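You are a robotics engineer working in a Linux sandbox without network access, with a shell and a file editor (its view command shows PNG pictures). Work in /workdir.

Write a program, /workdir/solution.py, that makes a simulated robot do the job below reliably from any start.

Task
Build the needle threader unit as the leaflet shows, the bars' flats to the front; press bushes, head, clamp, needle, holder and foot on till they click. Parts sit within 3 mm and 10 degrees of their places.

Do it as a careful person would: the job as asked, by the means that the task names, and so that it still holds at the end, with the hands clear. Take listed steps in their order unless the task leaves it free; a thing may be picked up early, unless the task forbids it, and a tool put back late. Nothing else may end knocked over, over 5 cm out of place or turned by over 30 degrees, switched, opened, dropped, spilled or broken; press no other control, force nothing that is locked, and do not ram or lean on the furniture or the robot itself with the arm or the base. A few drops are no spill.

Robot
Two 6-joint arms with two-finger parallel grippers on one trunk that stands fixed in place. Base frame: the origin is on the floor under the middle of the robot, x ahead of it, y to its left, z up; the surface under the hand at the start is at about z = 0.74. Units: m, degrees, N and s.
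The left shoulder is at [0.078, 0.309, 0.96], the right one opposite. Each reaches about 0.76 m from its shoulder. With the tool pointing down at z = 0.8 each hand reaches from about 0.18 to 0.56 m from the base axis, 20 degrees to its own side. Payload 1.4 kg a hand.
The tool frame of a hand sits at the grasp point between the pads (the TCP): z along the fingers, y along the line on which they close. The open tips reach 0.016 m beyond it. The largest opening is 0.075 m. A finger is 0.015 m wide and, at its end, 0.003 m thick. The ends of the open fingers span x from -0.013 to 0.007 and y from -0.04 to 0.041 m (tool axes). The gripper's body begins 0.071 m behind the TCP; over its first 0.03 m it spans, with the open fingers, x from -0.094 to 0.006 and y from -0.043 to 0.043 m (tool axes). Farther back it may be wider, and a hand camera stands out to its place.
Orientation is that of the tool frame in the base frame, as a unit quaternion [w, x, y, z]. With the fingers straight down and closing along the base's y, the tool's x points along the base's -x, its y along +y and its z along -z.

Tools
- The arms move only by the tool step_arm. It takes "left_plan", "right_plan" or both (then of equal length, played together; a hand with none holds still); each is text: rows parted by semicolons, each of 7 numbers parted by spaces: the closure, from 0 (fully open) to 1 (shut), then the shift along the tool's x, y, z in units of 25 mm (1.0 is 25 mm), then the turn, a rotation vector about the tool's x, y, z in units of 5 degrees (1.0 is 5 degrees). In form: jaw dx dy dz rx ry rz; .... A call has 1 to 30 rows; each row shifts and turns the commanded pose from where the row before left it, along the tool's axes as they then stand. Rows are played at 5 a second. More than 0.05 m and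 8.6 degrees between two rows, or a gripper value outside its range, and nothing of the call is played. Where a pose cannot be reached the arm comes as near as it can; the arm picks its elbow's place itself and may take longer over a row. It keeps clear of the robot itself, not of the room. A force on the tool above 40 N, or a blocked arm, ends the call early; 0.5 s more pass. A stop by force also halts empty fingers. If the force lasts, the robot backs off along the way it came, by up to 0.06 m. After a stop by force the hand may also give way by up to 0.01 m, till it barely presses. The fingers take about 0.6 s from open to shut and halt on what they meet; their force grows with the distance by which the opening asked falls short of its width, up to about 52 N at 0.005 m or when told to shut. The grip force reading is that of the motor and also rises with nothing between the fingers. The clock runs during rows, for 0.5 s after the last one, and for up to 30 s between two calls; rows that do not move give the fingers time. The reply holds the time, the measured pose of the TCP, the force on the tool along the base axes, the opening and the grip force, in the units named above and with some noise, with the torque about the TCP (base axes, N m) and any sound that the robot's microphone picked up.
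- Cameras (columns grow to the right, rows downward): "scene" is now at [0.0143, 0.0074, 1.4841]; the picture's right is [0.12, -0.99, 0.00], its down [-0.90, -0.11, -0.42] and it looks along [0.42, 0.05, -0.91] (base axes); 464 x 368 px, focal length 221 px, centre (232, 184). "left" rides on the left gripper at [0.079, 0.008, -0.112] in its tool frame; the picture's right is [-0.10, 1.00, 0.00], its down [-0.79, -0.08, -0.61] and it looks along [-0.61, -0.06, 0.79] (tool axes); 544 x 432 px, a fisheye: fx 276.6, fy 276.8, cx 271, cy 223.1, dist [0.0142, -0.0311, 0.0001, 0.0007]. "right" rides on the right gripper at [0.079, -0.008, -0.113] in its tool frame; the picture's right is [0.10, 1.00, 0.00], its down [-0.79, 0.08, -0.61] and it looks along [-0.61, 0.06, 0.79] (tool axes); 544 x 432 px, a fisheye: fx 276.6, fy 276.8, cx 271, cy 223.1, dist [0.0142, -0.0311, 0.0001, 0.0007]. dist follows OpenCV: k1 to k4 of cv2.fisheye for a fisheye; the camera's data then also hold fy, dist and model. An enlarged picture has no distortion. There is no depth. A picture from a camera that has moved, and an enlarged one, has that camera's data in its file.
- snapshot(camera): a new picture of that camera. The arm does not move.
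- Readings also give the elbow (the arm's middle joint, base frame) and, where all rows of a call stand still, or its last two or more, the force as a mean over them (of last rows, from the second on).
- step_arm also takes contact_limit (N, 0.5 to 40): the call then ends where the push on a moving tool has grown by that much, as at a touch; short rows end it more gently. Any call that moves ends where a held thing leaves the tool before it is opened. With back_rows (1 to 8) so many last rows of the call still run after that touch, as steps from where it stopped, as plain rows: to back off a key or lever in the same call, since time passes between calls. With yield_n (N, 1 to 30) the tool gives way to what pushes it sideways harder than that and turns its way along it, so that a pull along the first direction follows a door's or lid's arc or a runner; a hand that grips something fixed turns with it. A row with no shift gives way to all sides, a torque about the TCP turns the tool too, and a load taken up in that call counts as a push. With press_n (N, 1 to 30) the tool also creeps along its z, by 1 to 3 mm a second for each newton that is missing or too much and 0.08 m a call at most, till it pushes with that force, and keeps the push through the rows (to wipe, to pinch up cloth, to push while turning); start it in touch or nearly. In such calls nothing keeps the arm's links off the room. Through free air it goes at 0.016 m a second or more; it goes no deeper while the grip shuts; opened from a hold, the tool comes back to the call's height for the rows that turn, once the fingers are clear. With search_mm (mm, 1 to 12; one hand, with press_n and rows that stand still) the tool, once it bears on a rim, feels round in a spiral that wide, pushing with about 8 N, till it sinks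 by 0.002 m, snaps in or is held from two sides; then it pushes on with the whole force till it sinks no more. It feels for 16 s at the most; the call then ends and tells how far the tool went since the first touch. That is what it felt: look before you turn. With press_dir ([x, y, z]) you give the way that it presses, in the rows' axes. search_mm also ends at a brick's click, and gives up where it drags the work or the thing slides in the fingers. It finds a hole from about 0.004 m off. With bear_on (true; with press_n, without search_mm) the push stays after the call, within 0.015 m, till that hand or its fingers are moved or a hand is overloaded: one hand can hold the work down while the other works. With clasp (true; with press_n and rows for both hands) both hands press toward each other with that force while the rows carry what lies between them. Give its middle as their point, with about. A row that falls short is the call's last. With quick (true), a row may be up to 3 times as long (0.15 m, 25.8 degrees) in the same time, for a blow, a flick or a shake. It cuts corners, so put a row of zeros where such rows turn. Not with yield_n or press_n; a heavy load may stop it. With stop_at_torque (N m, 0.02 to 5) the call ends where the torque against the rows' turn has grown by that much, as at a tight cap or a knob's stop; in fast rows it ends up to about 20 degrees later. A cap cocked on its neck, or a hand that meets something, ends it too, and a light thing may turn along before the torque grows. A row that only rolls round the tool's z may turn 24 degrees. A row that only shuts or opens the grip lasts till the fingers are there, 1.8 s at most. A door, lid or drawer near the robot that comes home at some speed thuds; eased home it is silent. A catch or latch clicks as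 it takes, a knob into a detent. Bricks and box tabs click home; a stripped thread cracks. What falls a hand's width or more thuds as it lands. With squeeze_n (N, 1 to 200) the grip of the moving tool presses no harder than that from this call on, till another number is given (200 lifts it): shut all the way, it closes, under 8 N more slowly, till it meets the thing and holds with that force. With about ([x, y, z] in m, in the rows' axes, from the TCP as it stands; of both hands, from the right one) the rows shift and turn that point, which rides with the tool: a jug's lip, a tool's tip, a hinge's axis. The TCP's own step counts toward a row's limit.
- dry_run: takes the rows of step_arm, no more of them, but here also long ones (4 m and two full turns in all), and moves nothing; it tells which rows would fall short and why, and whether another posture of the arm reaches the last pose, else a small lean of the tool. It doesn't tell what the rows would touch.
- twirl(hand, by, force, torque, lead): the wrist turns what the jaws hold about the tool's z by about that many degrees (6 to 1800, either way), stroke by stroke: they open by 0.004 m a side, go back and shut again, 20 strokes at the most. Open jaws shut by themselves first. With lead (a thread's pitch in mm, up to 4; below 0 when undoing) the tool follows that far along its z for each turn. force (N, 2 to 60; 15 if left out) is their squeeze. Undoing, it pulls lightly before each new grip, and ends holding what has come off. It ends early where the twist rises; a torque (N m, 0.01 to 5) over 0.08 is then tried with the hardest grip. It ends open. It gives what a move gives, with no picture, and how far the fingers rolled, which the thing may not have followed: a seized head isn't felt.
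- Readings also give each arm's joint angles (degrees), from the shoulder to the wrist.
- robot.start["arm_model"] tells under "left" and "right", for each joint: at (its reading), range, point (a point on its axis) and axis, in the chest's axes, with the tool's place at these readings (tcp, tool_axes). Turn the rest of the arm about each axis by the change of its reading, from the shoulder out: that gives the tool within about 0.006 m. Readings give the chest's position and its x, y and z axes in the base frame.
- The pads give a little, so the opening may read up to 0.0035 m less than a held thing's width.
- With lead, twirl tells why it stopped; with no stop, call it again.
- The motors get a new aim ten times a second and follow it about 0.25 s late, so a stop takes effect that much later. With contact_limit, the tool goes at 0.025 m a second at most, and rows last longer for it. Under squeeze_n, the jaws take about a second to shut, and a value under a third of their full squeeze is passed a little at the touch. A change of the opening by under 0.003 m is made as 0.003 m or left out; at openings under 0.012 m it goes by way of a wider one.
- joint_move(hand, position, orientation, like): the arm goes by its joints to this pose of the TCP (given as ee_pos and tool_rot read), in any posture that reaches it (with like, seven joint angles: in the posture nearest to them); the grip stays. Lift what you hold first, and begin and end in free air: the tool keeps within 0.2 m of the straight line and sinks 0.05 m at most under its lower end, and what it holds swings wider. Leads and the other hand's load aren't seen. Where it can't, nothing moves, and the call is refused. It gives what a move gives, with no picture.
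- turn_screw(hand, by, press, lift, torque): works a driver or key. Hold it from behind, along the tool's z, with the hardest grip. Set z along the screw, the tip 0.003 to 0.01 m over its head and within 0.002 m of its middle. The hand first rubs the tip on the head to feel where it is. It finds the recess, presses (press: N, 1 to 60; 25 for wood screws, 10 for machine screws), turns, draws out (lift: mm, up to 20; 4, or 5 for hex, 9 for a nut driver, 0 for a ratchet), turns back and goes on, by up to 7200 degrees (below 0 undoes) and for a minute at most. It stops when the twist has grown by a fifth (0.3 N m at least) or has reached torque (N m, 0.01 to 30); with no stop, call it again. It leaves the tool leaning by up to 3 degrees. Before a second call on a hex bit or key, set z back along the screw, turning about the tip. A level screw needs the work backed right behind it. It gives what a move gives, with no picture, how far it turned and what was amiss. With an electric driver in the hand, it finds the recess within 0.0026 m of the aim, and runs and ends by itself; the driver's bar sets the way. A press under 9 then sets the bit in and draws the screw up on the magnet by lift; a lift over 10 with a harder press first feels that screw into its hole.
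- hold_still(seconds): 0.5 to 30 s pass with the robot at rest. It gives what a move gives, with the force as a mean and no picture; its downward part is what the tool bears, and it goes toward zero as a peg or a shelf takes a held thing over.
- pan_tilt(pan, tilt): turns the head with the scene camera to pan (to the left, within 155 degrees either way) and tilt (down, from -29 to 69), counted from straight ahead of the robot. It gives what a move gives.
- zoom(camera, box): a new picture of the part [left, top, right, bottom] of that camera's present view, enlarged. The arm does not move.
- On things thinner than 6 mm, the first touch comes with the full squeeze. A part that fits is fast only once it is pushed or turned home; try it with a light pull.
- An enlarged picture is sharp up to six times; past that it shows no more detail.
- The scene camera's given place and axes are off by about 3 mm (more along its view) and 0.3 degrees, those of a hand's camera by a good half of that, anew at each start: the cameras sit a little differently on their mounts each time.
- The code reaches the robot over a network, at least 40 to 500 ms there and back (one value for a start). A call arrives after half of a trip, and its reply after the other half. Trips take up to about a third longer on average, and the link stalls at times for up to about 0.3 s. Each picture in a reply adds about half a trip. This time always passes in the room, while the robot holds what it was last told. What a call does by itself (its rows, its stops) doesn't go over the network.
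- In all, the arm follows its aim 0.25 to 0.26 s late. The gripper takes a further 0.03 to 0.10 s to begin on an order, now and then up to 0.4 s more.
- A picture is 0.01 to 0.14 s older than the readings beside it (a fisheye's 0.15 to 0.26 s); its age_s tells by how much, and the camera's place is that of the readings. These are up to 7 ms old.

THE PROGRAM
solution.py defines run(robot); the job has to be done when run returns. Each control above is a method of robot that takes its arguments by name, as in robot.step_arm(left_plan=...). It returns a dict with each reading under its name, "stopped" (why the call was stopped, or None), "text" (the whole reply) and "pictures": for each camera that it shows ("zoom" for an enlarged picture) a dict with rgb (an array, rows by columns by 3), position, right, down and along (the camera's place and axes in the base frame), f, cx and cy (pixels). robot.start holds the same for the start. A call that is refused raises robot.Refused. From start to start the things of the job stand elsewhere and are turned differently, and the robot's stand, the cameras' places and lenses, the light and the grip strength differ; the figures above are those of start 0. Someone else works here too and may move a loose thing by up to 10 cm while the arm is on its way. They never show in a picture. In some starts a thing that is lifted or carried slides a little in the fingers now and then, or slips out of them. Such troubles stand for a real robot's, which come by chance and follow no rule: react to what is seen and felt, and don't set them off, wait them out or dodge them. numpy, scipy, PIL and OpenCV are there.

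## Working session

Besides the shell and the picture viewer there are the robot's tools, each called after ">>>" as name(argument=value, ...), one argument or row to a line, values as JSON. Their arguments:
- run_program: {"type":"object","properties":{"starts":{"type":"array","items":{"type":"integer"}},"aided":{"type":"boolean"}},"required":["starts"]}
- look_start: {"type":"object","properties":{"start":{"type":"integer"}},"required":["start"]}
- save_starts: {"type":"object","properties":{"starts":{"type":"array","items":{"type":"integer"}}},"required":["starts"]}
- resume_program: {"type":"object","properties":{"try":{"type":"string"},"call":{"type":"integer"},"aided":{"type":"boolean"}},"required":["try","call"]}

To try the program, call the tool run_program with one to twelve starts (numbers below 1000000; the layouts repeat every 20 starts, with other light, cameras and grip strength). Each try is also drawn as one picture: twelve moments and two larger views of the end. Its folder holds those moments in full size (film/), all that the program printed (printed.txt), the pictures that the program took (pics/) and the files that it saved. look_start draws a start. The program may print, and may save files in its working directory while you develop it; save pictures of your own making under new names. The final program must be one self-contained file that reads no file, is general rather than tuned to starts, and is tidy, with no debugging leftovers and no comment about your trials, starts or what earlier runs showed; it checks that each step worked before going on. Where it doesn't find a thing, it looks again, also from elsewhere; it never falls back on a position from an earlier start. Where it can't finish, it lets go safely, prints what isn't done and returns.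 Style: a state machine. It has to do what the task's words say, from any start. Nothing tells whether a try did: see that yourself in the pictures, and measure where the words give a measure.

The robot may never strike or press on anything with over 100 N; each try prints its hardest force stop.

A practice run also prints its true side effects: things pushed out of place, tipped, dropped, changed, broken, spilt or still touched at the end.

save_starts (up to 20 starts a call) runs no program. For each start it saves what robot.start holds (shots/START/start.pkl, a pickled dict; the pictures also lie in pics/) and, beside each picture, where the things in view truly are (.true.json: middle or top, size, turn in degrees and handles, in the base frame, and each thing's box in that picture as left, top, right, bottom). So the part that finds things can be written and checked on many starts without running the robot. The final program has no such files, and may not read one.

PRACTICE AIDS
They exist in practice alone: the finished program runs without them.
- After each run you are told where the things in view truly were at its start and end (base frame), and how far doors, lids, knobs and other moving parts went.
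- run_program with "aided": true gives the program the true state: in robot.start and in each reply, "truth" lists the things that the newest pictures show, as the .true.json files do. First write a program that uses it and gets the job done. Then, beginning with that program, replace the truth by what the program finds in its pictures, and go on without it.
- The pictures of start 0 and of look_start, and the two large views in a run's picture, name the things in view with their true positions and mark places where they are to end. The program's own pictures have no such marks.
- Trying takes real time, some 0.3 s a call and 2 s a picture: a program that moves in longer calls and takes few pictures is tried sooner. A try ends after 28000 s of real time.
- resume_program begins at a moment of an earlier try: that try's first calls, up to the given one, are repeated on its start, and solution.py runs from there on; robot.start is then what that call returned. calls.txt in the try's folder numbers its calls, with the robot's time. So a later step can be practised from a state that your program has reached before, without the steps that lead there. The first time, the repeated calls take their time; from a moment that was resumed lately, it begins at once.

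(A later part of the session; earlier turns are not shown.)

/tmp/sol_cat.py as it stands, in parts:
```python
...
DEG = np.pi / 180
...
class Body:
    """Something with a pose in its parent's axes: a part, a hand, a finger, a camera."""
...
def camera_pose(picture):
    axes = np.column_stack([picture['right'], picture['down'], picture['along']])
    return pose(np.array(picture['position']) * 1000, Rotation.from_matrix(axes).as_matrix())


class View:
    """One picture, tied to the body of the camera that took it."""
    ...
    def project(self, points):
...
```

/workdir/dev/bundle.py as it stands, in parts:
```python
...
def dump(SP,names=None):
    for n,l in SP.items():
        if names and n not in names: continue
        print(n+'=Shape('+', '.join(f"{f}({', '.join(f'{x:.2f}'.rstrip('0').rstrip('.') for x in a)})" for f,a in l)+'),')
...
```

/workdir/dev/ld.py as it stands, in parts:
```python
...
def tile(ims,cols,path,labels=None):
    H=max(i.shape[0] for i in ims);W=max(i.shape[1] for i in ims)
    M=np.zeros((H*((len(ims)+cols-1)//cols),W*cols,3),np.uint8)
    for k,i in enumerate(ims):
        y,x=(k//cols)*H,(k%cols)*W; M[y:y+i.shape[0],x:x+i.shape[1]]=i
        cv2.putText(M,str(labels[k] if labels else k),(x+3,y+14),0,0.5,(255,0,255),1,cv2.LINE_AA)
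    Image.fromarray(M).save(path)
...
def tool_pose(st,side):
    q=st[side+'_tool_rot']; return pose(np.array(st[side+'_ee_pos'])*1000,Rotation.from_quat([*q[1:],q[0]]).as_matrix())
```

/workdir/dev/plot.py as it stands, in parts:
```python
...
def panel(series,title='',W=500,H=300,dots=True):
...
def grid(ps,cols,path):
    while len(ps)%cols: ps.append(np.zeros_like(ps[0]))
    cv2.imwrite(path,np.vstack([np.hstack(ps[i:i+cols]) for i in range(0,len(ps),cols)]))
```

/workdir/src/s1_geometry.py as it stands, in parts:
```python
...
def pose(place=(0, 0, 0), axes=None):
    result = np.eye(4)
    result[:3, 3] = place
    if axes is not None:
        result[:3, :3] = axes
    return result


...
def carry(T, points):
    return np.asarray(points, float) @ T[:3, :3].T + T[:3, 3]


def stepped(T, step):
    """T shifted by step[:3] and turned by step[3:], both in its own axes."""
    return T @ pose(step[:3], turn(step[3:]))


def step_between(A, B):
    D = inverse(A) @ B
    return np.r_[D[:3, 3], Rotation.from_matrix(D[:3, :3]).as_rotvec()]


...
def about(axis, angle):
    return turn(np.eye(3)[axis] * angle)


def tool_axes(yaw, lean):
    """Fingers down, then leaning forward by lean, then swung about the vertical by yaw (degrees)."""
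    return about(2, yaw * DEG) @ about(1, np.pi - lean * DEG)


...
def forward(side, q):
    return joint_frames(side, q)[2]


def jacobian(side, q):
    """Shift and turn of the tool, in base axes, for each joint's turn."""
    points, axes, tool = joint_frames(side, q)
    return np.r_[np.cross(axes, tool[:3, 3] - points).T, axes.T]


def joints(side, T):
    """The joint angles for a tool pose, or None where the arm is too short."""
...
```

```bash
cd /workdir; cat dev/plot.py; python3 - <<'E'
import pickle,numpy as np,sys
sys.path.insert(0,'dev')
np.set_printoptions(precision=1,suppress=True,linewidth=220)
for s,ax in ((0,1),(20,0),(40,2)):
    L=pickle.load(open(f'runs/012_start{s}/log.pkl','rb'))
    print(s,'cmd',np.array([l[1][ax] for l in L])[:80:2])
    for k in range(3): print('  got',k,np.array([l[2][k] for l in L])[:80:2])
E
```

```text
import numpy as np, cv2
COL=[(200,30,30),(20,140,20),(30,30,220),(200,130,0),(150,0,150),(0,150,150),(90,90,90)]
def panel(series,title='',W=500,H=300,dots=True):
    im=np.full((H,W,3),255,np.uint8)
    X=np.concatenate([np.asarray(s[0],float) for s in series]);Y=np.concatenate([np.asarray(s[1],float) for s in series])
    x0,x1,y0,y1=X.min(),X.max()+1e-9,Y.min(),Y.max()+1e-9
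    f=lambda x,y:(int(40+(x-x0)/(x1-x0)*(W-50)),int(H-20-(y-y0)/(y1-y0)*(H-40)))
    for a,b,ax in ((x0,x1,0),(y0,y1,1)):
        st=10**np.floor(np.log10((b-a)/3)); st*=(1 if (b-a)/st<8 else 2 if (b-a)/st<16 else 5)
        for v in np.arange(np.ceil(a/st)*st,b,st):
            if ax: cv2.line(im,f(x0,v),f(x1,v),(225,225,225)); cv2.putText(im,f'{v:.3g}' if abs(v)>1e-9 else '0',(2,f(x0,v)[1]+4),0,0.35,(0,0,0))
            else: cv2.line(im,f(v,y0),f(v,y1),(225,225,225)); cv2.putText(im,f'{v:.3g}' if abs(v)>1e-9 else '0',(f(v,y0)[0]-8,H-5),0,0.35,(0,0,0))
    for k,s in enumerate(series):
        pts=[f(x,y) for x,y in zip(s[0],s[1])]; c=COL[k%7][::-1]
        if len(s)<3: cv2.polylines(im,[np.array(pts)],False,c,1,cv2.LINE_AA)
        if dots:
            for p in pts: cv2.circle(im,p,2,c,-1)
    cv2.putText(im,title,(45,14),0,0.45,(0,0,0)); return im
def grid(ps,cols,path):
    while len(ps)%cols: ps.append(np.zeros_like(ps[0]))
    cv2.imwrite(path,np.vstack([np.hstack(ps[i:i+cols]) for i in range(0,len(ps),cols)]))
0 cmd [ 0.2  0.7  1.2  1.7  2.2  2.7  3.2  3.7  4.2  4.7  5.2  5.7  6.2  6.7  7.2  7.7  7.7  7.2  6.7  6.2  5.7  5.2  4.7  4.2  3.7  3.2  2.7  2.2  1.7  1.2  0.7  0.2 -0.2 -0.7 -1.2 -1.7 -2.2 -2.7 -3.2 -3.7]
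  got 0 [ 0.   0.   0.1  0.1 -0.2 -0.1 -0.1 -0.1  0.2  0.2  0.2  0.2  0.2  0.3  0.3  0.4  0.5  0.5  0.2  0.2  0.2  0.2  0.2  0.2  0.3  0.3  0.3  0.3  0.5  0.5  0.5  0.5  0.6  0.7  0.7  0.6  0.6  0.6  0.3  0.3]
  got 1 [ 0.1  0.1  0.8  0.8  1.2  1.2  1.6  1.7  1.7  1.9  2.1  2.4  2.6  2.7  2.9  4.   4.2  4.4  4.4  4.4  4.4  4.4  3.9  3.9  3.7  3.4  3.4  3.4  2.7  2.6  2.4  2.3  2.   1.7  1.5  1.3  1.1  0.4 -0.6 -0.8]
  got 2 [ 0.   0.  -0.2 -0.2 -0.2 -0.2 -0.2 -0.1  0.2  0.2  0.3  0.1  0.2  0.2  0.3  0.1  0.1  0.1  0.1  0.  -0.1  0.   0.   0.   0.   0.   0.1  0.1  0.1  0.1  0.2  0.2  0.2  0.2  0.3  0.3  0.3  0.4  0.3  0.3]
20 cmd [ 0.2  0.7  1.2  1.7  2.2  2.7  3.2  3.7  4.2  4.7  5.2  5.7  6.2  6.7  7.2  7.7  7.7  7.2  6.7  6.2  5.7  5.2  4.7  4.2  3.7  3.2  2.7  2.2  1.7  1.2  0.7  0.2 -0.2 -0.7 -1.2 -1.7 -2.2 -2.7 -3.2 -3.7]
  got 0 [0.  0.  0.1 0.1 0.2 0.3 0.4 0.6 0.8 1.  1.1 1.6 1.8 2.  2.3 2.6 2.6 2.8 2.9 3.  3.1 3.4 3.4 3.4 3.4 3.4 3.3 3.3 3.2 3.  2.9 2.8 2.6 2.4 2.3 2.2 2.  1.7 1.5 0.9]
  got 1 [ 0.  -0.1  0.  -0.5 -0.3 -0.3 -0.2 -0.2  0.   0.  -0.2 -0.4 -0.2 -0.1 -0.2 -0.1  0.   0.  -0.1 -0.1 -0.1 -0.3 -0.3 -0.4 -0.4 -0.4 -0.5 -0.5 -0.6 -0.7 -0.7 -0.8 -0.8 -0.6 -0.7 -0.7 -0.6 -0.7 -0.2 -0.5]
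  got 2 [ 0.  -0.1 -0.1  0.   0.   0.1  0.2  0.3  0.4  0.5  0.6  0.3  0.3  0.3 -1.4 -1.5 -0.9 -0.8 -0.6 -0.5 -0.4 -0.2 -0.2 -0.2 -0.2 -0.2 -0.3 -0.4 -0.5 -0.5 -0.6 -0.9 -1.  -1.1 -1.3 -1.5 -1.6 -1.5 -1.7 -0.7]
40 cmd [ 0.5  1.5  2.5  3.5  4.5  5.5  6.5  7.5  8.5  9.5 10.5 11.5 12.5 13.5 14.5 15.5 15.5 14.5 13.5 12.5 11.5 10.5  9.5  8.5  7.5  6.5  5.5  4.5  3.5  2.5  1.5  0.5 -0.5 -1.5 -2.5 -3.5 -4.5 -5.5 -6.5 -7.5]
  got 0 [-0.1 -0.2 -0.2 -0.1  0.1  0.3  0.5  0.3  0.4  0.8  0.1 -0.5 -0.2 -0.7  0.1  0.3  0.5  0.7  0.8  0.9  0.9  0.8  0.8  0.9  0.7  0.5  0.3  0.1 -1.8 -1.7 -2.6 -2.3 -1.7 -1.8 -1.8 -1.7 -1.8 -2.3 -1.9 -1.4]
  got 1 [ 0.1  0.1  0.1  0.1  0.5  0.  -0.3  0.   0.3  0.4  0.6  0.4 -0.4  0.  -0.4 -0.2 -0.3  0.4  0.1  0.  -0.3 -0.3 -0.4 -0.4 -0.4 -0.1  0.3 -0.3 -0.2 -0.4 -0.6 -0.6 -0.4 -0.4 -0.3 -0.4  0.4  0.  -0.2 -0.9]
  got 2 [-0.1 -0.2 -0.1  0.2  0.5  1.   1.5  1.8  2.4  4.6  4.9  5.9  6.3  6.9  9.  11.2 12.  12.4 12.7 12.8 12.8 12.7 12.5 12.1 11.8 11.8 11.  10.4  6.8  5.9  3.7  1.9  1.9  1.5  0.1 -0.3 -0.8 -2.8 -3.8 -4.2]
```

```bash
cd /workdir; cat > dev/lib1.py <<'E'
from ld import *
class RawArm:
    def __init__(s,robot,name):
        s.r=robot; s.name=name; s.side=1 if name=='left' else -1; s.cmd=tool_pose(robot.start,name); s.jaw=0
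    def q(s,rep):
        T=tool_pose(rep,s.name); a=np.array(rep[s.name+'_joint angles'])[[0,1,3,4,5,6]]
        q0=joints(s.side,T)
        if s.side>0: a=np.array([-a[0],a[1],a[2],a[3],180-a[4],-a[5]])
        return q0,a*DEG
    def rows(s,T,step=30,deg=7):
        d=step_between(s.cmd,T); n=int(max(1,np.ceil(np.linalg.norm(d[:3])/step),np.ceil(np.linalg.norm(d[3:])/DEG/deg)))
        A=s.cmd; out=[]
        for i in range(1,n+1):
            N=stepped(A,d*i/n); e=step_between(s.cmd,N); s.cmd=N
            out.append(' '.join(f'{v:.5f}' for v in [s.jaw,*(e[:3]/25),*(e[3:]/DEG/5)]))
        return out
    def rest(s,n): return [f'{s.jaw} 0 0 0 0 0 0']*n
def both(robot,arms,rows,**kw):
    n=max(map(len,rows))
    return robot.step_arm(**{a.name+'_plan':';'.join(r+a.rest(n-len(r))) for a,r in zip(arms,rows)},**kw)
E
cat > solution.py <<'E'
import sys,os; sys.path.insert(0,'/workdir/dev')
from lib1 import *
def run(robot):
    no=int(os.getcwd().split('start')[-1]); rng=np.random.default_rng(no); log=[]
    A=[RawArm(robot,'left'),RawArm(robot,'right')]
    lag=np.array([.5,1.25,1.1,1.45,.9,.8])*DEG
    t0=time.time()
    for P,yaw,lean in (((420,330,980),0,40),((330,400,880),0,15)):
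        G=[pose(np.array(P)*[1,a.side,1],tool_axes(yaw,lean)) for a in A]
        r=both(robot,A,[a.rows(g)+a.rest(4) for a,g in zip(A,G)])
        for k in range(50):
            q=[a.q(r)[0] for a in A]; q0=[joints(a.side,g) for a,g in zip(A,G)]
            off=[(rng.uniform(-1,1,6)*lag*(0.7 if k<30 else 1.1)+np.clip(0.1*(b-c),-.2*lag,.2*lag))*(k>1) for b,c in zip(q0,q)]
            r1=both(robot,A,[a.rows(forward(a.side,x+o),49,8.5)+a.rest(2) for a,x,o in zip(A,q,off)])
            r2=robot.hold_still(seconds=10)
            log.append((P,off,*[{k:v for k,v in x.items() if k not in('text','pictures','arm_model')} for x in (r,r1,r2)])); r=r2
    print(time.time()-t0,r['time'])
    pickle.dump(log,open('log.pkl','wb'))
E
```

```text
(no output)
```

>>> run_program(
  starts=[0,21,42],
)

```text
start 0: the program ran to its end; ended at 1186 s after 202 calls; force stops 0; side effects: none; picture: runs/014_start0/film.png
truly, at the start (base frame, m): threader shaft middle [0.42, 0.14, 0.812], turned -90.0 degrees; needle bar middle [0.421, -0.13, 0.818], turned -90.0 degrees; presser bar middle [0.421, -0.195, 0.835], turned -90.0 degrees; oil ring middle [0.35, -0.13, 0.764], turned -90.0 degrees; presser spring middle [0.35, -0.195, 0.778], turned -90.0 degrees; presser collar middle [0.35, -0.26, 0.765], turned -90.0 degrees; return spring middle [0.42, 0.205, 0.772], turned -90.0 degrees; threader lever middle [0.35, 0.155, 0.766], turned -90.0 degrees; stop collar middle [0.35, 0.23, 0.765], turned -90.0 degrees; bronze bush middle [0.452, -0.088, 0.761], turned 123.0 degrees; bronze bush middle [0.453, 0.095, 0.761], turned -6.0 degrees; threader head middle [0.294, 0.136, 0.767], turned -90.0 degrees; needle clamp middle [0.29, -0.136, 0.77],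 turned -90.0 degrees; foot holder middle [0.288, -0.195, 0.771], turned -90.0 degrees; zigzag foot middle [0.285, -0.26, 0.765], turned -90.0 degrees; head frame middle [0.35, 0.005, 0.818], turned -90.0 degrees
truly, at the end (base frame, m): threader shaft middle [0.42, 0.14, 0.812], turned -90.0 degrees; needle bar middle [0.421, -0.13, 0.818], turned -90.0 degrees; presser bar middle [0.421, -0.195, 0.835], turned -90.0 degrees; oil ring middle [0.35, -0.13, 0.764], turned -90.0 degrees; presser spring middle [0.35, -0.195, 0.778], turned -90.0 degrees; presser collar middle [0.35, -0.26, 0.765], turned -90.0 degrees; return spring middle [0.42, 0.205, 0.772], turned -90.0 degrees; threader lever middle [0.35, 0.155, 0.766], turned -90.0 degrees; stop collar middle [0.35, 0.23, 0.765], turned -90.0 degrees; bronze bush middle [0.452, -0.088, 0.761], turned 123.0 degrees; bronze bush middle [0.453, 0.095, 0.761], turned -6.0 degrees; threader head middle [0.294, 0.136, 0.767], turned -90.0 degrees; needle clamp middle [0.29, -0.136, 0.77], turned -90.0 degrees; machine needle middle [0.23, -0.13, 0.772], turned -90.0 degrees; foot holder middle [0.288, -0.195, 0.771], turned -90.0 degrees; zigzag foot middle [0.285, -0.26, 0.765], turned -90.0 degrees
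422.2791554927826 1185.6

start 21: the program ran to its end; ended at 1176 s after 202 calls; force stops 0; side effects: none; picture: runs/014_start21/film.png
truly, at the start (base frame, m): threader shaft middle [0.47, 0.24, 0.812], turned -90.0 degrees; needle bar middle [0.471, -0.03, 0.818], turned -90.0 degrees; presser bar middle [0.471, -0.095, 0.835], turned -90.0 degrees; oil ring middle [0.4, -0.03, 0.764], turned -90.0 degrees; presser spring middle [0.4, -0.095, 0.778], turned -90.0 degrees; presser collar middle [0.4, -0.16, 0.765], turned -90.0 degrees; threader lever middle [0.4, 0.255, 0.766], turned -90.0 degrees; stop collar middle [0.4, 0.33, 0.765], turned -90.0 degrees; bronze bush middle [0.474, 0.376, 0.761], turned 26.0 degrees; bronze bush middle [0.496, 0.277, 0.761], turned 84.0 degrees; threader head middle [0.344, 0.236, 0.767], turned -90.0 degrees; needle clamp middle [0.34, -0.036, 0.77], turned -90.0 degrees; foot holder middle [0.338, -0.095, 0.771], turned -90.0 degrees; zigzag foot middle [0.335, -0.16, 0.765], turned -90.0 degrees; head frame middle [0.4, 0.105, 0.818], turned -90.0 degrees; threader parts board middle [0.375, 0.105, 0.758], turned -90.0 degrees
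truly, at the end (base frame, m): threader shaft middle [0.47, 0.24, 0.812], turned -90.0 degrees; needle bar middle [0.471, -0.03, 0.818], turned -90.0 degrees; presser bar middle [0.471, -0.095, 0.835], turned -90.0 degrees; oil ring middle [0.4, -0.03, 0.764], turned -90.0 degrees; presser spring middle [0.4, -0.095, 0.778], turned -90.0 degrees; presser collar middle [0.4, -0.16, 0.765], turned -90.0 degrees; return spring middle [0.47, 0.305, 0.772], turned -90.0 degrees; threader lever middle [0.4, 0.255, 0.766], turned -90.0 degrees; stop collar middle [0.4, 0.33, 0.765], turned -90.0 degrees; bronze bush middle [0.474, 0.376, 0.761], turned 26.0 degrees; bronze bush middle [0.496, 0.277, 0.761], turned 84.0 degrees; threader head middle [0.344, 0.236, 0.767], turned -90.0 degrees; needle clamp middle [0.34, -0.036, 0.77], turned -90.0 degrees; machine needle middle [0.28, -0.03, 0.772], turned -90.0 degrees; foot holder middle [0.338, -0.095, 0.771], turned -90.0 degrees; zigzag foot middle [0.335, -0.16, 0.765], turned -90.0 degrees
418.30817198753357 1176.0

start 42: the program ran to its end; ended at 1221 s after 202 calls; force stops 0; side effects: none; picture: runs/014_start42/film.png
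truly, at the start (base frame, m): threader shaft middle [0.52, 0.19, 0.812], turned -90.0 degrees; needle bar middle [0.521, -0.08, 0.818], turned -90.0 degrees; presser bar middle [0.521, -0.145, 0.835], turned -90.0 degrees; oil ring middle [0.45, -0.08, 0.764], turned -90.0 degrees; presser spring middle [0.45, -0.145, 0.778], turned -90.0 degrees; presser collar middle [0.45, -0.21, 0.765], turned -90.0 degrees; threader lever middle [0.45, 0.205, 0.766], turned -90.0 degrees; stop collar middle [0.45, 0.28, 0.765], turned -90.0 degrees; bronze bush middle [0.379, 0.267, 0.761], turned -52.0 degrees; threader head middle [0.395, 0.186, 0.767], turned -90.0 degrees; needle clamp middle [0.39, -0.086, 0.77], turned -90.0 degrees; foot holder middle [0.388, -0.145, 0.771], turned -90.0 degrees; zigzag foot middle [0.385, -0.21, 0.765], turned -90.0 degrees
truly, at the end (base frame, m): threader shaft middle [0.52, 0.19, 0.812], turned -90.0 degrees; needle bar middle [0.521, -0.08, 0.818], turned -90.0 degrees; presser bar middle [0.521, -0.145, 0.835], turned -90.0 degrees; oil ring middle [0.45, -0.08, 0.764], turned -90.0 degrees; presser spring middle [0.45, -0.145, 0.778], turned -90.0 degrees; presser collar middle [0.45, -0.21, 0.765], turned -90.0 degrees; return spring middle [0.52, 0.255, 0.772], turned -90.0 degrees; threader lever middle [0.45, 0.205, 0.766], turned -90.0 degrees; stop collar middle [0.45, 0.28, 0.765], turned -90.0 degrees; bronze bush middle [0.379, 0.267, 0.761], turned -52.0 degrees; threader head middle [0.395, 0.186, 0.767], turned -90.0 degrees; needle clamp middle [0.39, -0.086, 0.77], turned -90.0 degrees; machine needle middle [0.33, -0.08, 0.772], turned -90.0 degrees; foot holder middle [0.388, -0.145, 0.771], turned -90.0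 degrees; zigzag foot middle [0.385, -0.21, 0.765], turned -90.0 degrees; head frame middle [0.45, 0.055, 0.818], turned -90.0 degrees
446.1592655181885 1221.3
```

```bash
cd /workdir; cat > /tmp/an.py <<'E'
import sys; sys.path.insert(0,'/workdir/dev')
from lib1 import *; import plot
def qfit(side,name,r):
    T=tool_pose(r,name); a=np.array(r[name+'_joint angles'])[[0,1,3,4,5,6]]
    if side>0: a=np.array([-a[0],a[1],a[2],a[3],180-a[4],-a[5]])
    q=joints(side,T); J=jacobian(side,q)
    W=np.diag(np.r_[np.ones(3)/0.1**2,np.ones(3)/0.002**2]); H=J.T@W@J; D=np.eye(6)/(0.1*DEG)**2
    return q+np.linalg.solve(H+D,D@(a*DEG-q)), a*DEG-q
P=[]
for s in (0,21,42):
    L=pickle.load(open(f'runs/014_start{s}/log.pkl','rb'))
    for k,(name,side) in enumerate((('left',1),('right',-1))):
        for part in (L[:50],L[50:]):
            part=part[2:]
            q=np.array([[qfit(side,name,r)[0] for r in l[2:]] for l in part])/DEG
            off=np.array([l[1][k] for l in part])/DEG
            d=q[:,2]-q[:,0]; eff=off-d/2
            res=[]
            for j in range(6):
                A=np.c_[eff[:28,j],np.ones(28)]; c=np.linalg.lstsq(A,d[:28,j],rcond=None)[0]
                res.append((c[0]/11.5*100,-c[1]/c[0],np.std(d[:28,j]-A@c)))
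            print(s,name,'c%/s',np.array(res)[:,0],'bias',np.array(res)[:,1],'res',np.array(res)[:,2])
            if s==21 and k==1 or (s==42 and k==0 and len(P)<18): P+=[plot.panel([(off[:,j],d[:,j],1),(off[:,j],q[:,1,j]-q[:,0,j],1)],f'{s} {name} J{j+1}',W=330,H=250) for j in range(6)]
    print(np.mean([qfit(1,'left',l[2])[1] for l in L],0)/DEG,np.mean([qfit(-1,'right',l[2])[1] for l in L],0)/DEG)
plot.grid(P,6,'/tmp/a.png')
E
python3 /tmp/an.py
```

```text
0 left c%/s [4.88 1.12 2.31 0.93 1.14 1.48] bias [ 0.04  0.   -0.02 -0.06  0.01 -0.12] res [0.09 0.04 0.06 0.04 0.06 0.06]
0 left c%/s [4.63 1.07 2.69 0.61 1.8  0.84] bias [ 0.02  0.07 -0.01 -0.01  0.08 -0.05] res [0.08 0.03 0.04 0.03 0.08 0.06]
0 right c%/s [4.64 1.12 2.45 0.63 1.5  1.49] bias [-0.01 -0.07  0.04  0.01 -0.08  0.02] res [0.11 0.04 0.07 0.04 0.07 0.05]
0 right c%/s [4.52 1.3  2.48 0.56 1.21 1.49] bias [ 0.05  0.05 -0.04 -0.03 -0.08  0.01] res [0.12 0.04 0.06 0.04 0.06 0.05]
[ 0.01  0.   -0.01  0.01  0.    0.  ] [ 0.   -0.01  0.   -0.01  0.   -0.  ]
21 left c%/s [4.33 1.3  2.13 0.5  1.36 1.17] bias [ 0.09 -0.02 -0.11 -0.01  0.1   0.04] res [0.09 0.04 0.06 0.05 0.07 0.05]
21 left c%/s [5.36 1.17 2.37 0.52 1.15 1.68] bias [ 0.05  0.06 -0.12  0.03  0.05  0.1 ] res [0.08 0.04 0.06 0.04 0.05 0.03]
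21 right c%/s [4.71 1.11 3.   0.82 1.75 1.1 ] bias [ 0.09 -0.   -0.03 -0.09  0.    0.  ] res [0.08 0.03 0.07 0.04 0.09 0.05]
21 right c%/s [4.39 1.33 2.47 0.69 1.6  1.04] bias [ 0.07  0.04 -0.04  0.07  0.03 -0.03] res [0.09 0.05 0.06 0.04 0.06 0.04]
[-0.   -0.01 -0.    0.    0.   -0.  ] [-0.   -0.    0.01 -0.01 -0.   -0.  ]
42 left c%/s [5.31 1.01 1.79 1.   1.81 1.08] bias [-0.06 -0.09 -0.06 -0.12 -0.11 -0.05] res [0.1  0.03 0.08 0.05 0.05 0.04]
42 left c%/s [5.29 1.11 2.18 0.61 2.32 1.27] bias [-0.01 -0.11  0.19 -0.13  0.01  0.02] res [0.09 0.04 0.06 0.04 0.06 0.06]
42 right c%/s [5.31 1.17 2.54 0.45 1.4  1.14] bias [-0.05 -0.13  0.2  -0.17 -0.02  0.01] res [0.1  0.04 0.07 0.05 0.06 0.04]
42 right c%/s [5.92 1.27 1.92 0.98 1.29 2.22] bias [-0.07  0.03 -0.03 -0.01  0.   -0.02] res [0.1  0.04 0.09 0.04 0.07 0.06]
[-0.   -0.01  0.01 -0.01 -0.01 -0.01] [ 0.01  0.   -0.01  0.01  0.    0.01]
```

View /tmp/a.png

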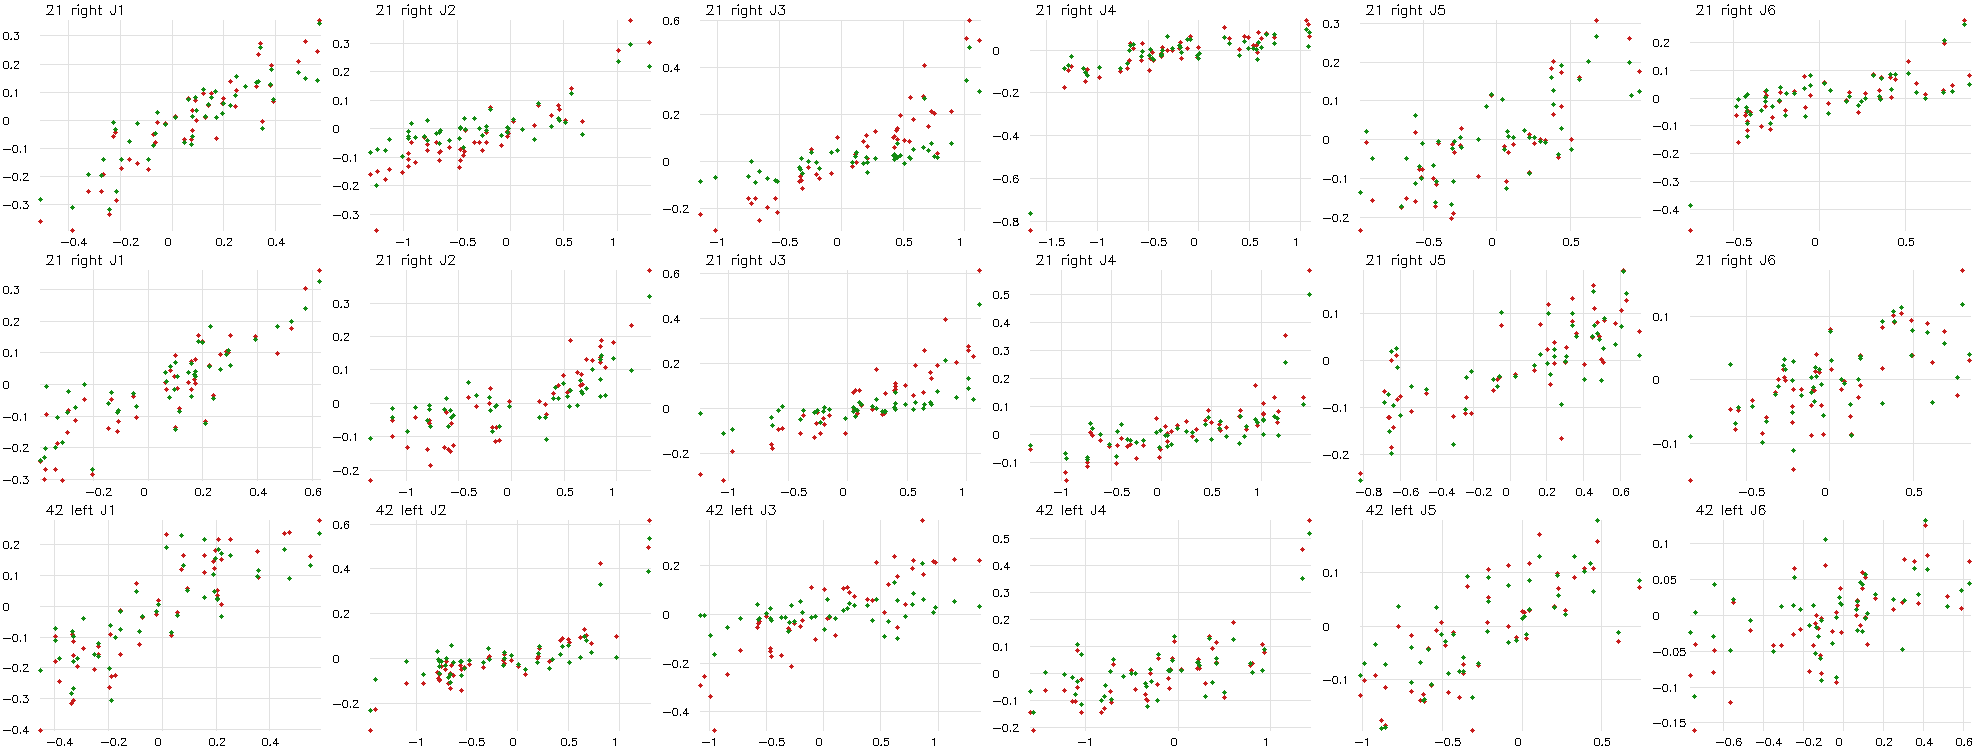

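```bash
cd /workdir; cat > /tmp/an2.py <<'E'
exec(open('/tmp/an.py').read().split('P=[]')[0])
D=[]
for s in (0,21,42):
    L=pickle.load(open(f'runs/014_start{s}/log.pkl','rb'))
    for k,(name,side) in enumerate((('left',1),('right',-1))):
        for part in (L[:50],L[50:]):
            q=np.array([[qfit(side,name,r)[0] for r in l[2:]] for l in part])/DEG
            cmd=np.array([joints(side,tool_pose(l[2],name))+l[1][k] for l in part])/DEG
            D.append((q,cmd))
pickle.dump(D,open('/tmp/D.pkl','wb'))
P=[]
for j in range(6):
    X=[];Y=[];Y2=[];E1=[]
    for q,cmd in D:
        e0=cmd[1:-1,j]-q[2:,0,j]; e1=cmd[2:,j]-q[2:,1,j]; off=cmd[2:,j]-q[2:,0,j]
        X+=list(np.c_[e0,e1,off][:28]); Y+=list((q[2:,1,j]-q[2:,0,j])[:28]); Y2+=list((q[2:,2,j]-q[2:,1,j])[:28])
    X=np.array(X);Y=np.array(Y);Y2=np.array(Y2)
    A=X[:,[0,2]]; c=np.linalg.lstsq(A,Y,rcond=None)[0]
    B=X[:,[0,1]]; c2=np.linalg.lstsq(B,Y2,rcond=None)[0]
    print('J',j+1,'fast: prev,off',c*100,'res',np.std(Y-A@c).round(3),'slow',c2*100,np.std(Y2-B@c2).round(3))
    P.append(plot.panel([(X[:,2]-X[:,0],Y,1)],f'J{j+1} fast vs change',W=330,H=250))
    P.append(plot.panel([(X[:,1],Y2,1)],f'J{j+1} slow',W=330,H=250))
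    P.append(plot.panel([(A@c,Y,1)],f'J{j+1} fit',W=330,H=250))
plot.grid(P[0::3]+P[1::3]+P[2::3],6,'/tmp/a.png')
E
python3 /tmp/an2.py
```

```text
J 1 fast: prev,off [-23.79  38.69] res 0.068 slow [-1.  16.6] 0.039
J 2 fast: prev,off [-3.9   5.46] res 0.027 slow [0.1  8.06] 0.029
J 3 fast: prev,off [-0.68  5.01] res 0.035 slow [-0.94 20.39] 0.052
J 4 fast: prev,off [-2.02  3.86] res 0.036 slow [-0.24  4.22] 0.034
J 5 fast: prev,off [-9.9  13.83] res 0.051 slow [-0.96  3.12] 0.029
J 6 fast: prev,off [-5.38 10.82] res 0.041 slow [0.35 5.  ] 0.031
```

View /tmp/a.png

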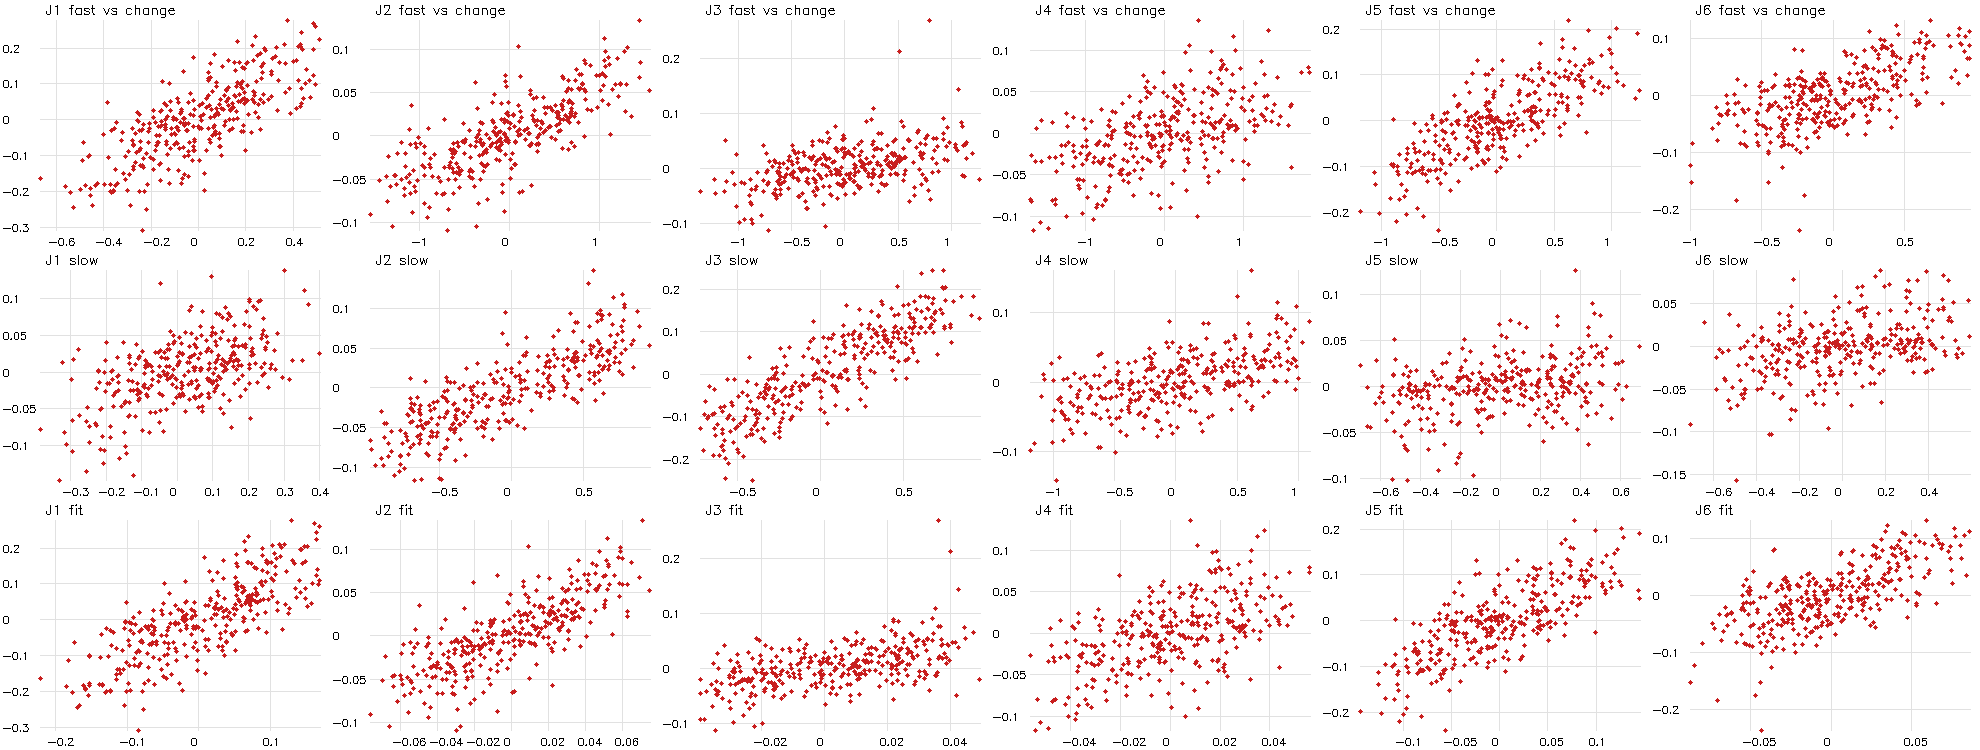

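```bash
cd /workdir; cat > /tmp/l.py <<'E'
import sys; sys.path.insert(0,'/workdir/dev')
from ld import *
ims=[]
for s in range(20):
    st=pickle.load(open(f'shots/{s}/start.pkl','rb'))
    th={}
    for c in ('scene','left','right'):
        for t in json.load(open(f'shots/{s}/pics/000_{c}.true.json'))['things']: th.setdefault(t['name'],set()).add(tuple(t['centre']))
    K=None
    for n,o in (('head frame',(0,0)),('oil ring',(0,-135)),('stop collar',(0,225)),('presser collar',(0,-265))):
        if n in th: K=np.r_[np.array(list(th[n])[0][:2])*1000-o,753]; break
    print(s,K,[tuple((np.array(b)*1000-K).round().astype(int).tolist()) for b in th.get('bronze bush',[])],st['head pan, tilt'],set(th)-{'threader shaft','needle bar','presser bar','oil ring','presser spring','presser collar','return spring','threader lever','stop collar','bronze bush','threader head','needle clamp','foot holder','zigzag foot','head frame','machine needle'})
    ims.append(st['pictures']['scene']['rgb'][:300])
tile(ims,4,'/tmp/a.png')
E
python3 /tmp/l.py
```

```text
0 [350.   5. 753.] [(103, 90, 8), (102, -93, 8)] [7.0, 64.9] set()
1 [400. 105. 753.] [(96, 172, 8), (74, 271, 8)] [6.9, 61.4] set()
2 [450.  55. 753.] [(-71, 212, 8), (124, 229, 8)] [12.0, 59.9] set()
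3 [350. -45. 753.] [(68, 101, 8), (108, 213, 8)] [-11.3, 62.1] set()
4 [500. 105. 753.] [(-97, -96, 8), (50, 252, 8)] [21.7, 62.9] set()
5 [400.   5. 753.] [(-169, 140, 8), (123, 89, 8)] [0.9, 63.2] set()
6 [400. 105. 753.] [(-30, -129, 8), (134, 228, -6)] [3.6, 59.1] set()
7 [450.   5. 753.] [(-144, 217, 8), (-161, 53, 8)] [-2.4, 59.3] set()
8 [500.   5. 753.] [(-106, 74, 8)] [-10.1, 47.5] set()
9 [350. -45. 753.] [(-83, 54, 8), (-113, -211, 8)] [-15.5, 62.4] set()
10 [450. 105. 753.] [(-137, 72, 8), (-155, 228, 8)] [13.9, 51.6] set()
11 [350. 155. 753.] [(-119, -10, 8), (36, 123, 8)] [17.0, 63.4] set()
12 [450.   5. 753.] [(96, 227, 8), (-158, 4, 8)] [-18.4, 53.7] set()
13 [350. 105. 753.] [(157, 130, -5), (59, -102, 8)] [13.0, 68.4] set()
14 [400. 155. 753.] [(-95, 232, 8), (-88, 194, 8)] [32.1, 63.1] set()
15 [350.   5. 753.] [(136, -76, -5), (17, -100, 8)] [4.8, 58.9] set()
16 [400. -45. 753.] [(98, 64, 8), (-109, -57, 8)] [-18.7, 53.6] set()
17 [350. -45. 753.] [(49, 164, 8), (-140, 1, 8)] [-3.1, 65.2] set()
18 [500. 105. 753.] [(80, -86, 8), (-172, -39, 8)] [3.7, 55.2] set()
19 [500. 155. 753.] [(117, 187, 8), (-153, 157, 8)] [21.5, 47.8] set()
```

View /tmp/a.png

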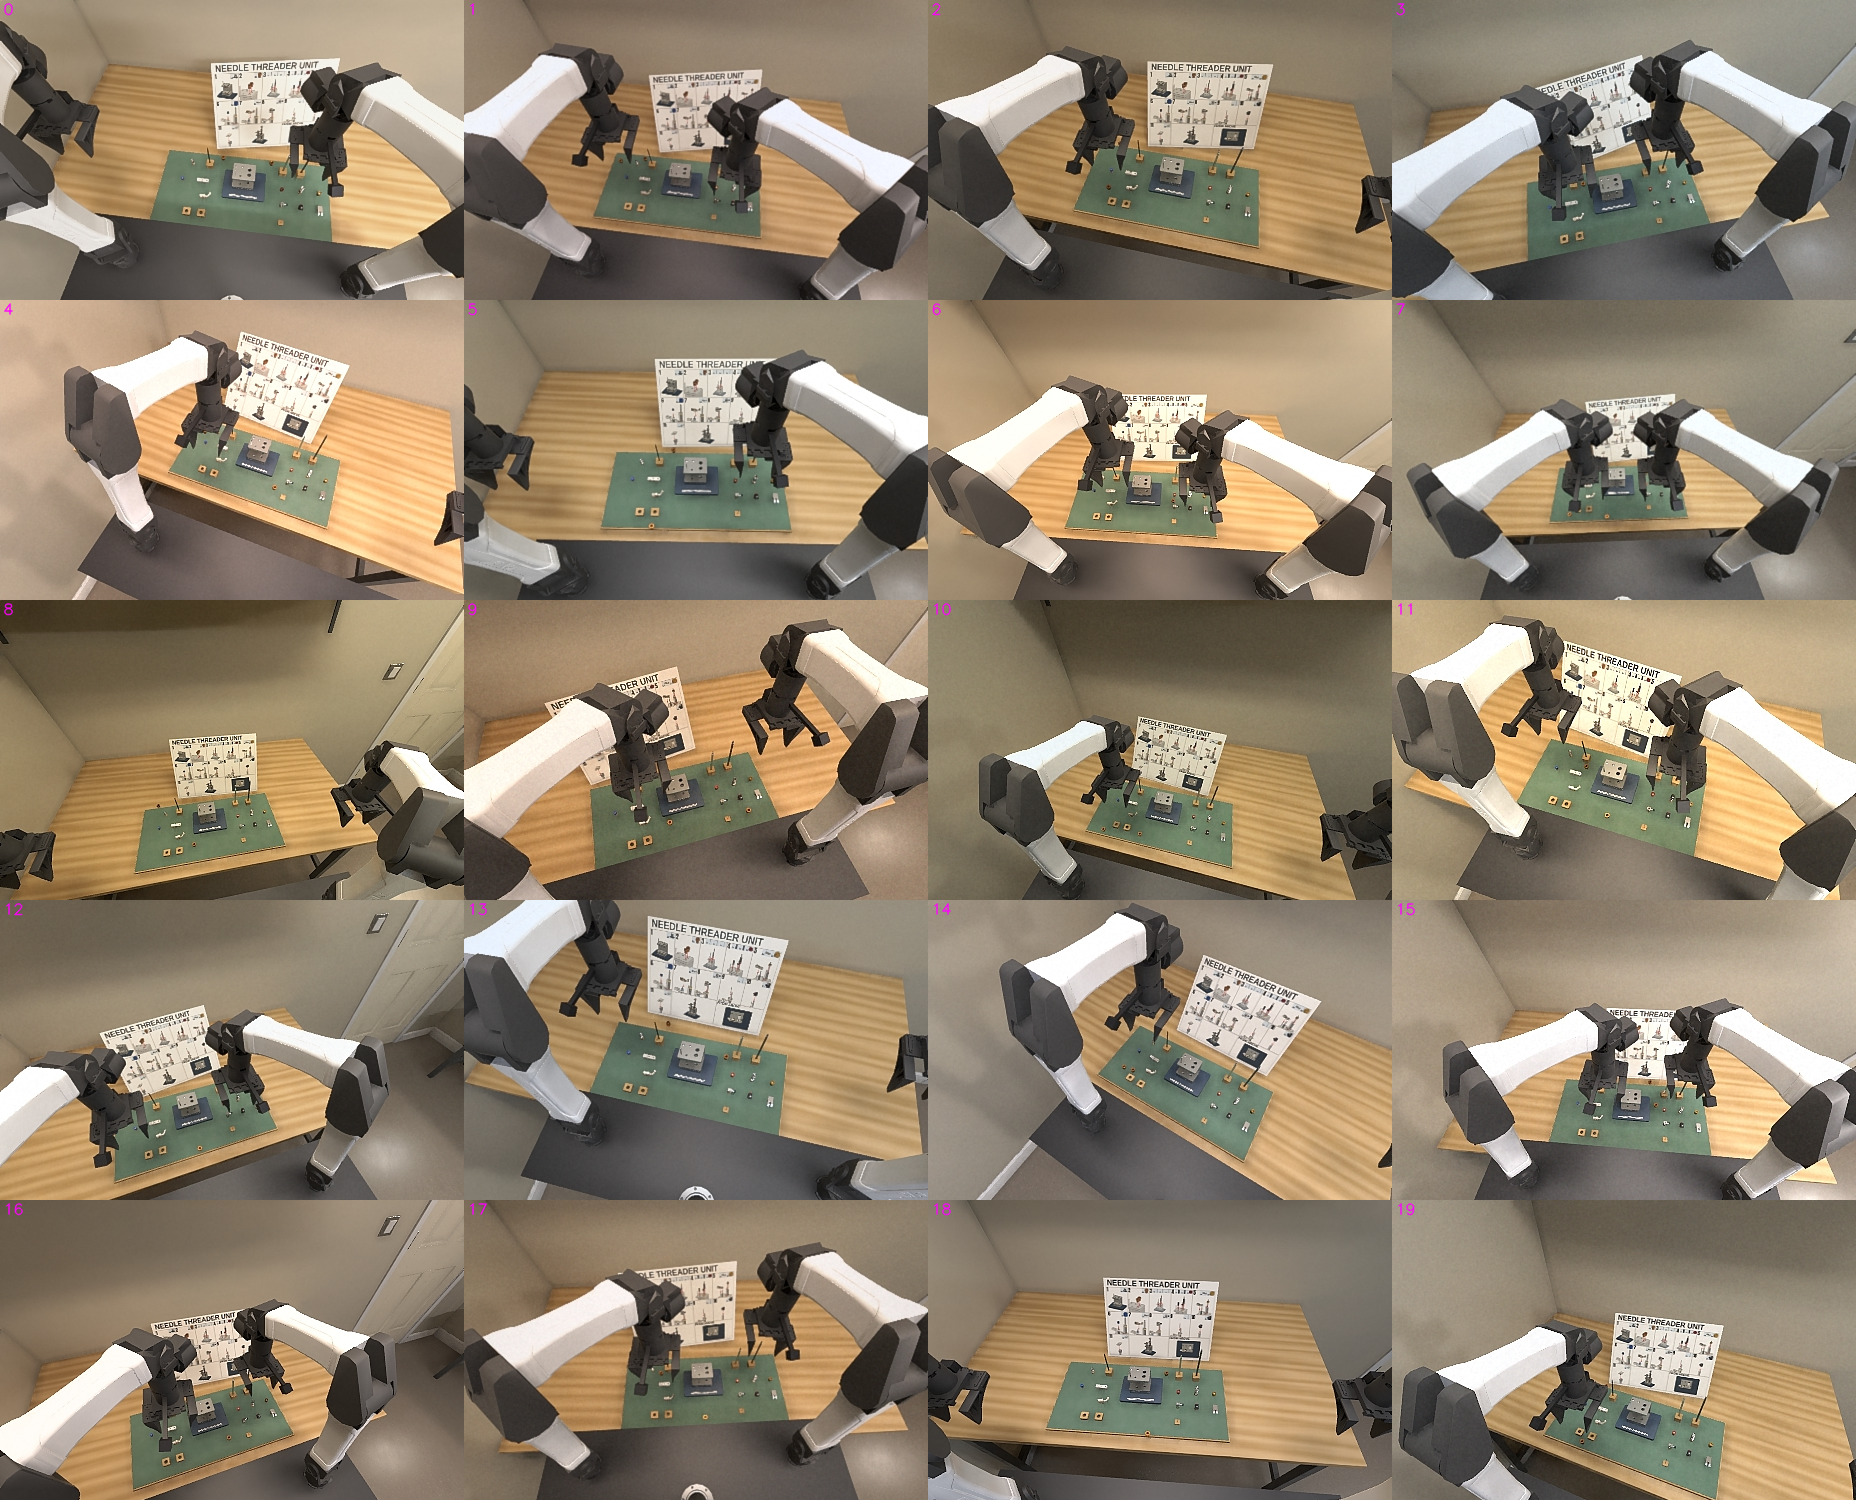

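```bash
cd /workdir; cat > /tmp/l.py <<'E'
import sys; sys.path.insert(0,'/workdir/dev')
from ld import *
from scipy.optimize import least_squares
KS={2:(450,55),8:(500,5),13:(350,105),18:(500,105),14:(400,155),19:(500,155),4:(500,105),10:(450,105)}
C={2:[(1147,61),(1273,64),(1255,149),(1148,146)],8:[(169,736),(256,733),(258,794),(177,797)],13:[(647,916),(789,939),(759,1036),(649,1011)],18:[(1103,1277),(1219,1278),(1209,1360),(1107,1356)],
 14:[(1205,955),(1322,1000),(1267,1078),(1178,1041)],19:[(1615,1313),(1724,1320),(1703,1400),(1614,1386)],4:[(242,332),(349,366),(309,444),(226,414)]}
for s,c in C.items():
    p=pickle.load(open(f'shots/{s}/start.pkl','rb'))['pictures']['scene']; v=View(p,Body('c',camera_pose(p)))
    u=np.array(c,float)-[464*(s%4),300*(s//4)]
    def f(x):
        T=pose((x[0],x[1],740),about(2,x[2]*DEG)@about(1,x[3]*DEG))
        return (v.project(carry(T,[(0,x[4]/2,x[5]),(0,-x[4]/2,x[5]),(0,-x[4]/2,0),(0,x[4]/2,0)]))-u).ravel()
    r=least_squares(f,[600,0,0,15,400,300]); print(s,r.x-[*KS[s],0,0,0,0],np.abs(r.fun).max())
E
python3 /tmp/l.py
```

```text
2 [194.56 -76.64  10.03  32.52 429.89 303.91] 0.2998083569468122
8 [154.29 -50.03  -6.24  34.14 429.45 314.7 ] 0.8498301304014149
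13 [184.17   5.04  -1.    28.16 415.13 300.1 ] 1.0636815612296289
18 [181.97 -50.93   1.08  32.99 429.05 308.43] 1.0171662166091693
14 [162.25 -68.29   1.7   26.49 393.02 321.21] 2.2104460862612143
19 [178.69 -23.    11.99  16.32 383.1  327.45] 1.3727805346956927
4 [172.74  22.46  -5.92  24.96 390.42 306.88] 1.4109805422784802
```

```bash
cd /workdir; cat > /tmp/an3.py <<'E'
exec(open('/tmp/an.py').read().split('P=[]')[0])
P=[]
for s in (0,21,42):
    L=pickle.load(open(f'runs/014_start{s}/log.pkl','rb'))
    for k,(name,side) in enumerate((('left',1),('right',-1))):
        for part in (L[2:50],L[52:]):
            E=[];T=[];DQ=[]
            for l in part:
                q=qfit(side,name,l[4])[0]; c=joints(side,tool_pose(l[2],name))+l[1][k]
                J=jacobian(side,q); J[:3]/=1000
                E.append(c-q); T.append(-J.T@np.r_[l[4][name+'_mean force'],l[4][name+'_ft_torque']])
            E=np.array(E);T=np.array(T)
            cs=[np.polyfit(E[:,j],T[:,j],1) for j in range(6)]
            print(s,name,'K',np.array([c[0] for c in cs]),'b',np.array([c[1] for c in cs]),'res',np.array([np.std(T[:,j]-np.polyval(cs[j],E[:,j])) for j in range(6)]))
            if s==21 and k==1: P+=[plot.panel([(E[:,j]/DEG,T[:,j],1)],f'J{j+1}',W=330,H=250) for j in range(6)]
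plot.grid(P,6,'/tmp/a.png'); print(L[5][4])
E
python3 /tmp/an3.py
```

```text
0 left K [15.85  4.54 39.62 -0.67  2.32  2.35] b [-0.02  0.04  0.03  0.06  0.    0.  ] res [0.06 0.17 0.2  0.22 0.04 0.02]
0 left K [15.09  1.12 39.87  2.39  2.74  4.02] b [ 0.   -0.01  0.03 -0.01 -0.01  0.  ] res [0.04 0.16 0.19 0.24 0.03 0.03]
0 right K [18.21  6.19 40.48  0.38 -0.08  3.56] b [ 0.    0.03 -0.03  0.01  0.   -0.  ] res [0.05 0.18 0.22 0.22 0.04 0.02]
0 right K [13.34  0.36 47.    3.41  2.59  2.13] b [-0.02  0.03  0.02  0.01  0.02 -0.01] res [0.05 0.16 0.22 0.26 0.04 0.03]
21 left K [14.88  1.97 40.    5.02  2.31  2.31] b [-0.02 -0.01  0.13  0.05 -0.   -0.01] res [0.05 0.16 0.2  0.23 0.04 0.02]
21 left K [12.64  0.31 44.96  5.4   1.02  2.28] b [-0.02  0.03  0.07 -0.02  0.   -0.  ] res [0.04 0.15 0.19 0.24 0.03 0.03]
21 right K [21.17 -1.79 51.91  0.81  1.91  2.27] b [-0.03  0.    0.12  0.13 -0.01  0.  ] res [0.06 0.18 0.22 0.28 0.04 0.03]
21 right K [10.62  0.91 38.   -2.45  3.74  1.71] b [-0.03  0.03 -0.02  0.03  0.01 -0.  ] res [0.05 0.15 0.24 0.24 0.03 0.03]
42 left K [ 7.77  5.08 36.5   4.19  1.37  2.76] b [-0.02  0.   -0.    0.04  0.01 -0.  ] res [0.08 0.2  0.29 0.26 0.04 0.03]
42 left K [13.31  5.59 31.72  3.17  2.32  2.37] b [-0.    0.   -0.08 -0.05  0.    0.  ] res [0.05 0.15 0.28 0.23 0.04 0.03]
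42 right K [17.01  2.3  45.58  6.37  1.93  2.47] b [ 0.02  0.   -0.08  0.02  0.   -0.  ] res [0.08 0.19 0.24 0.27 0.04 0.03]
42 right K [11.21  1.26 40.35 -4.96  3.47  2.75] b [ 0.02 -0.01 -0.01  0.03 -0.   -0.  ] res [0.05 0.16 0.27 0.25 0.04 0.03]
{'stopped': None, 'time': 76.0, 'left_ee_pos': [0.4194, 0.3303, 0.9789], 'left_tool_rot': [0.333, 0.008, 0.943, -0.007], 'left_force': [0.6, -0.1, -0.3], 'left_mean force': [0.67, -0.06, 0.36], 'left_ft_torque': [0.0, 0.0, 0.02], 'left_finger_gap': 0.0751, 'left_grip_force': 0.1, 'left_joint angles': [-6.5, -5.6, 0.0, 116.0, 31.0, 84.8, -5.7], 'left_elbow': [0.0541, 0.2989, 1.223], 'right_ee_pos': [0.4219, -0.3296, 0.9761], 'right_tool_rot': [0.33, -0.008, 0.944, -0.001], 'right_force': [-1.5, 0.0, -0.2], 'right_mean force': [-0.88, -0.03, -1.09], 'right_ft_torque': [-0.01, -0.03, -0.05], 'right_finger_gap': 0.0751, 'right_grip_force': 0.1, 'right_joint angles': [-5.8, -4.7, 0.0, 115.7, 30.7, 86.2, -5.4], 'right_elbow': [0.058, -0.3002, 1.223], 'chest position': [-0.0002, 0.0, 0.9601], 'chest axes': [[1.0, 0.0, 0.0], [0.0, 1.0, 0.0], [0.0, 0.0, 1.0]], 'head pan, tilt': [7.3, 57.2]}
```

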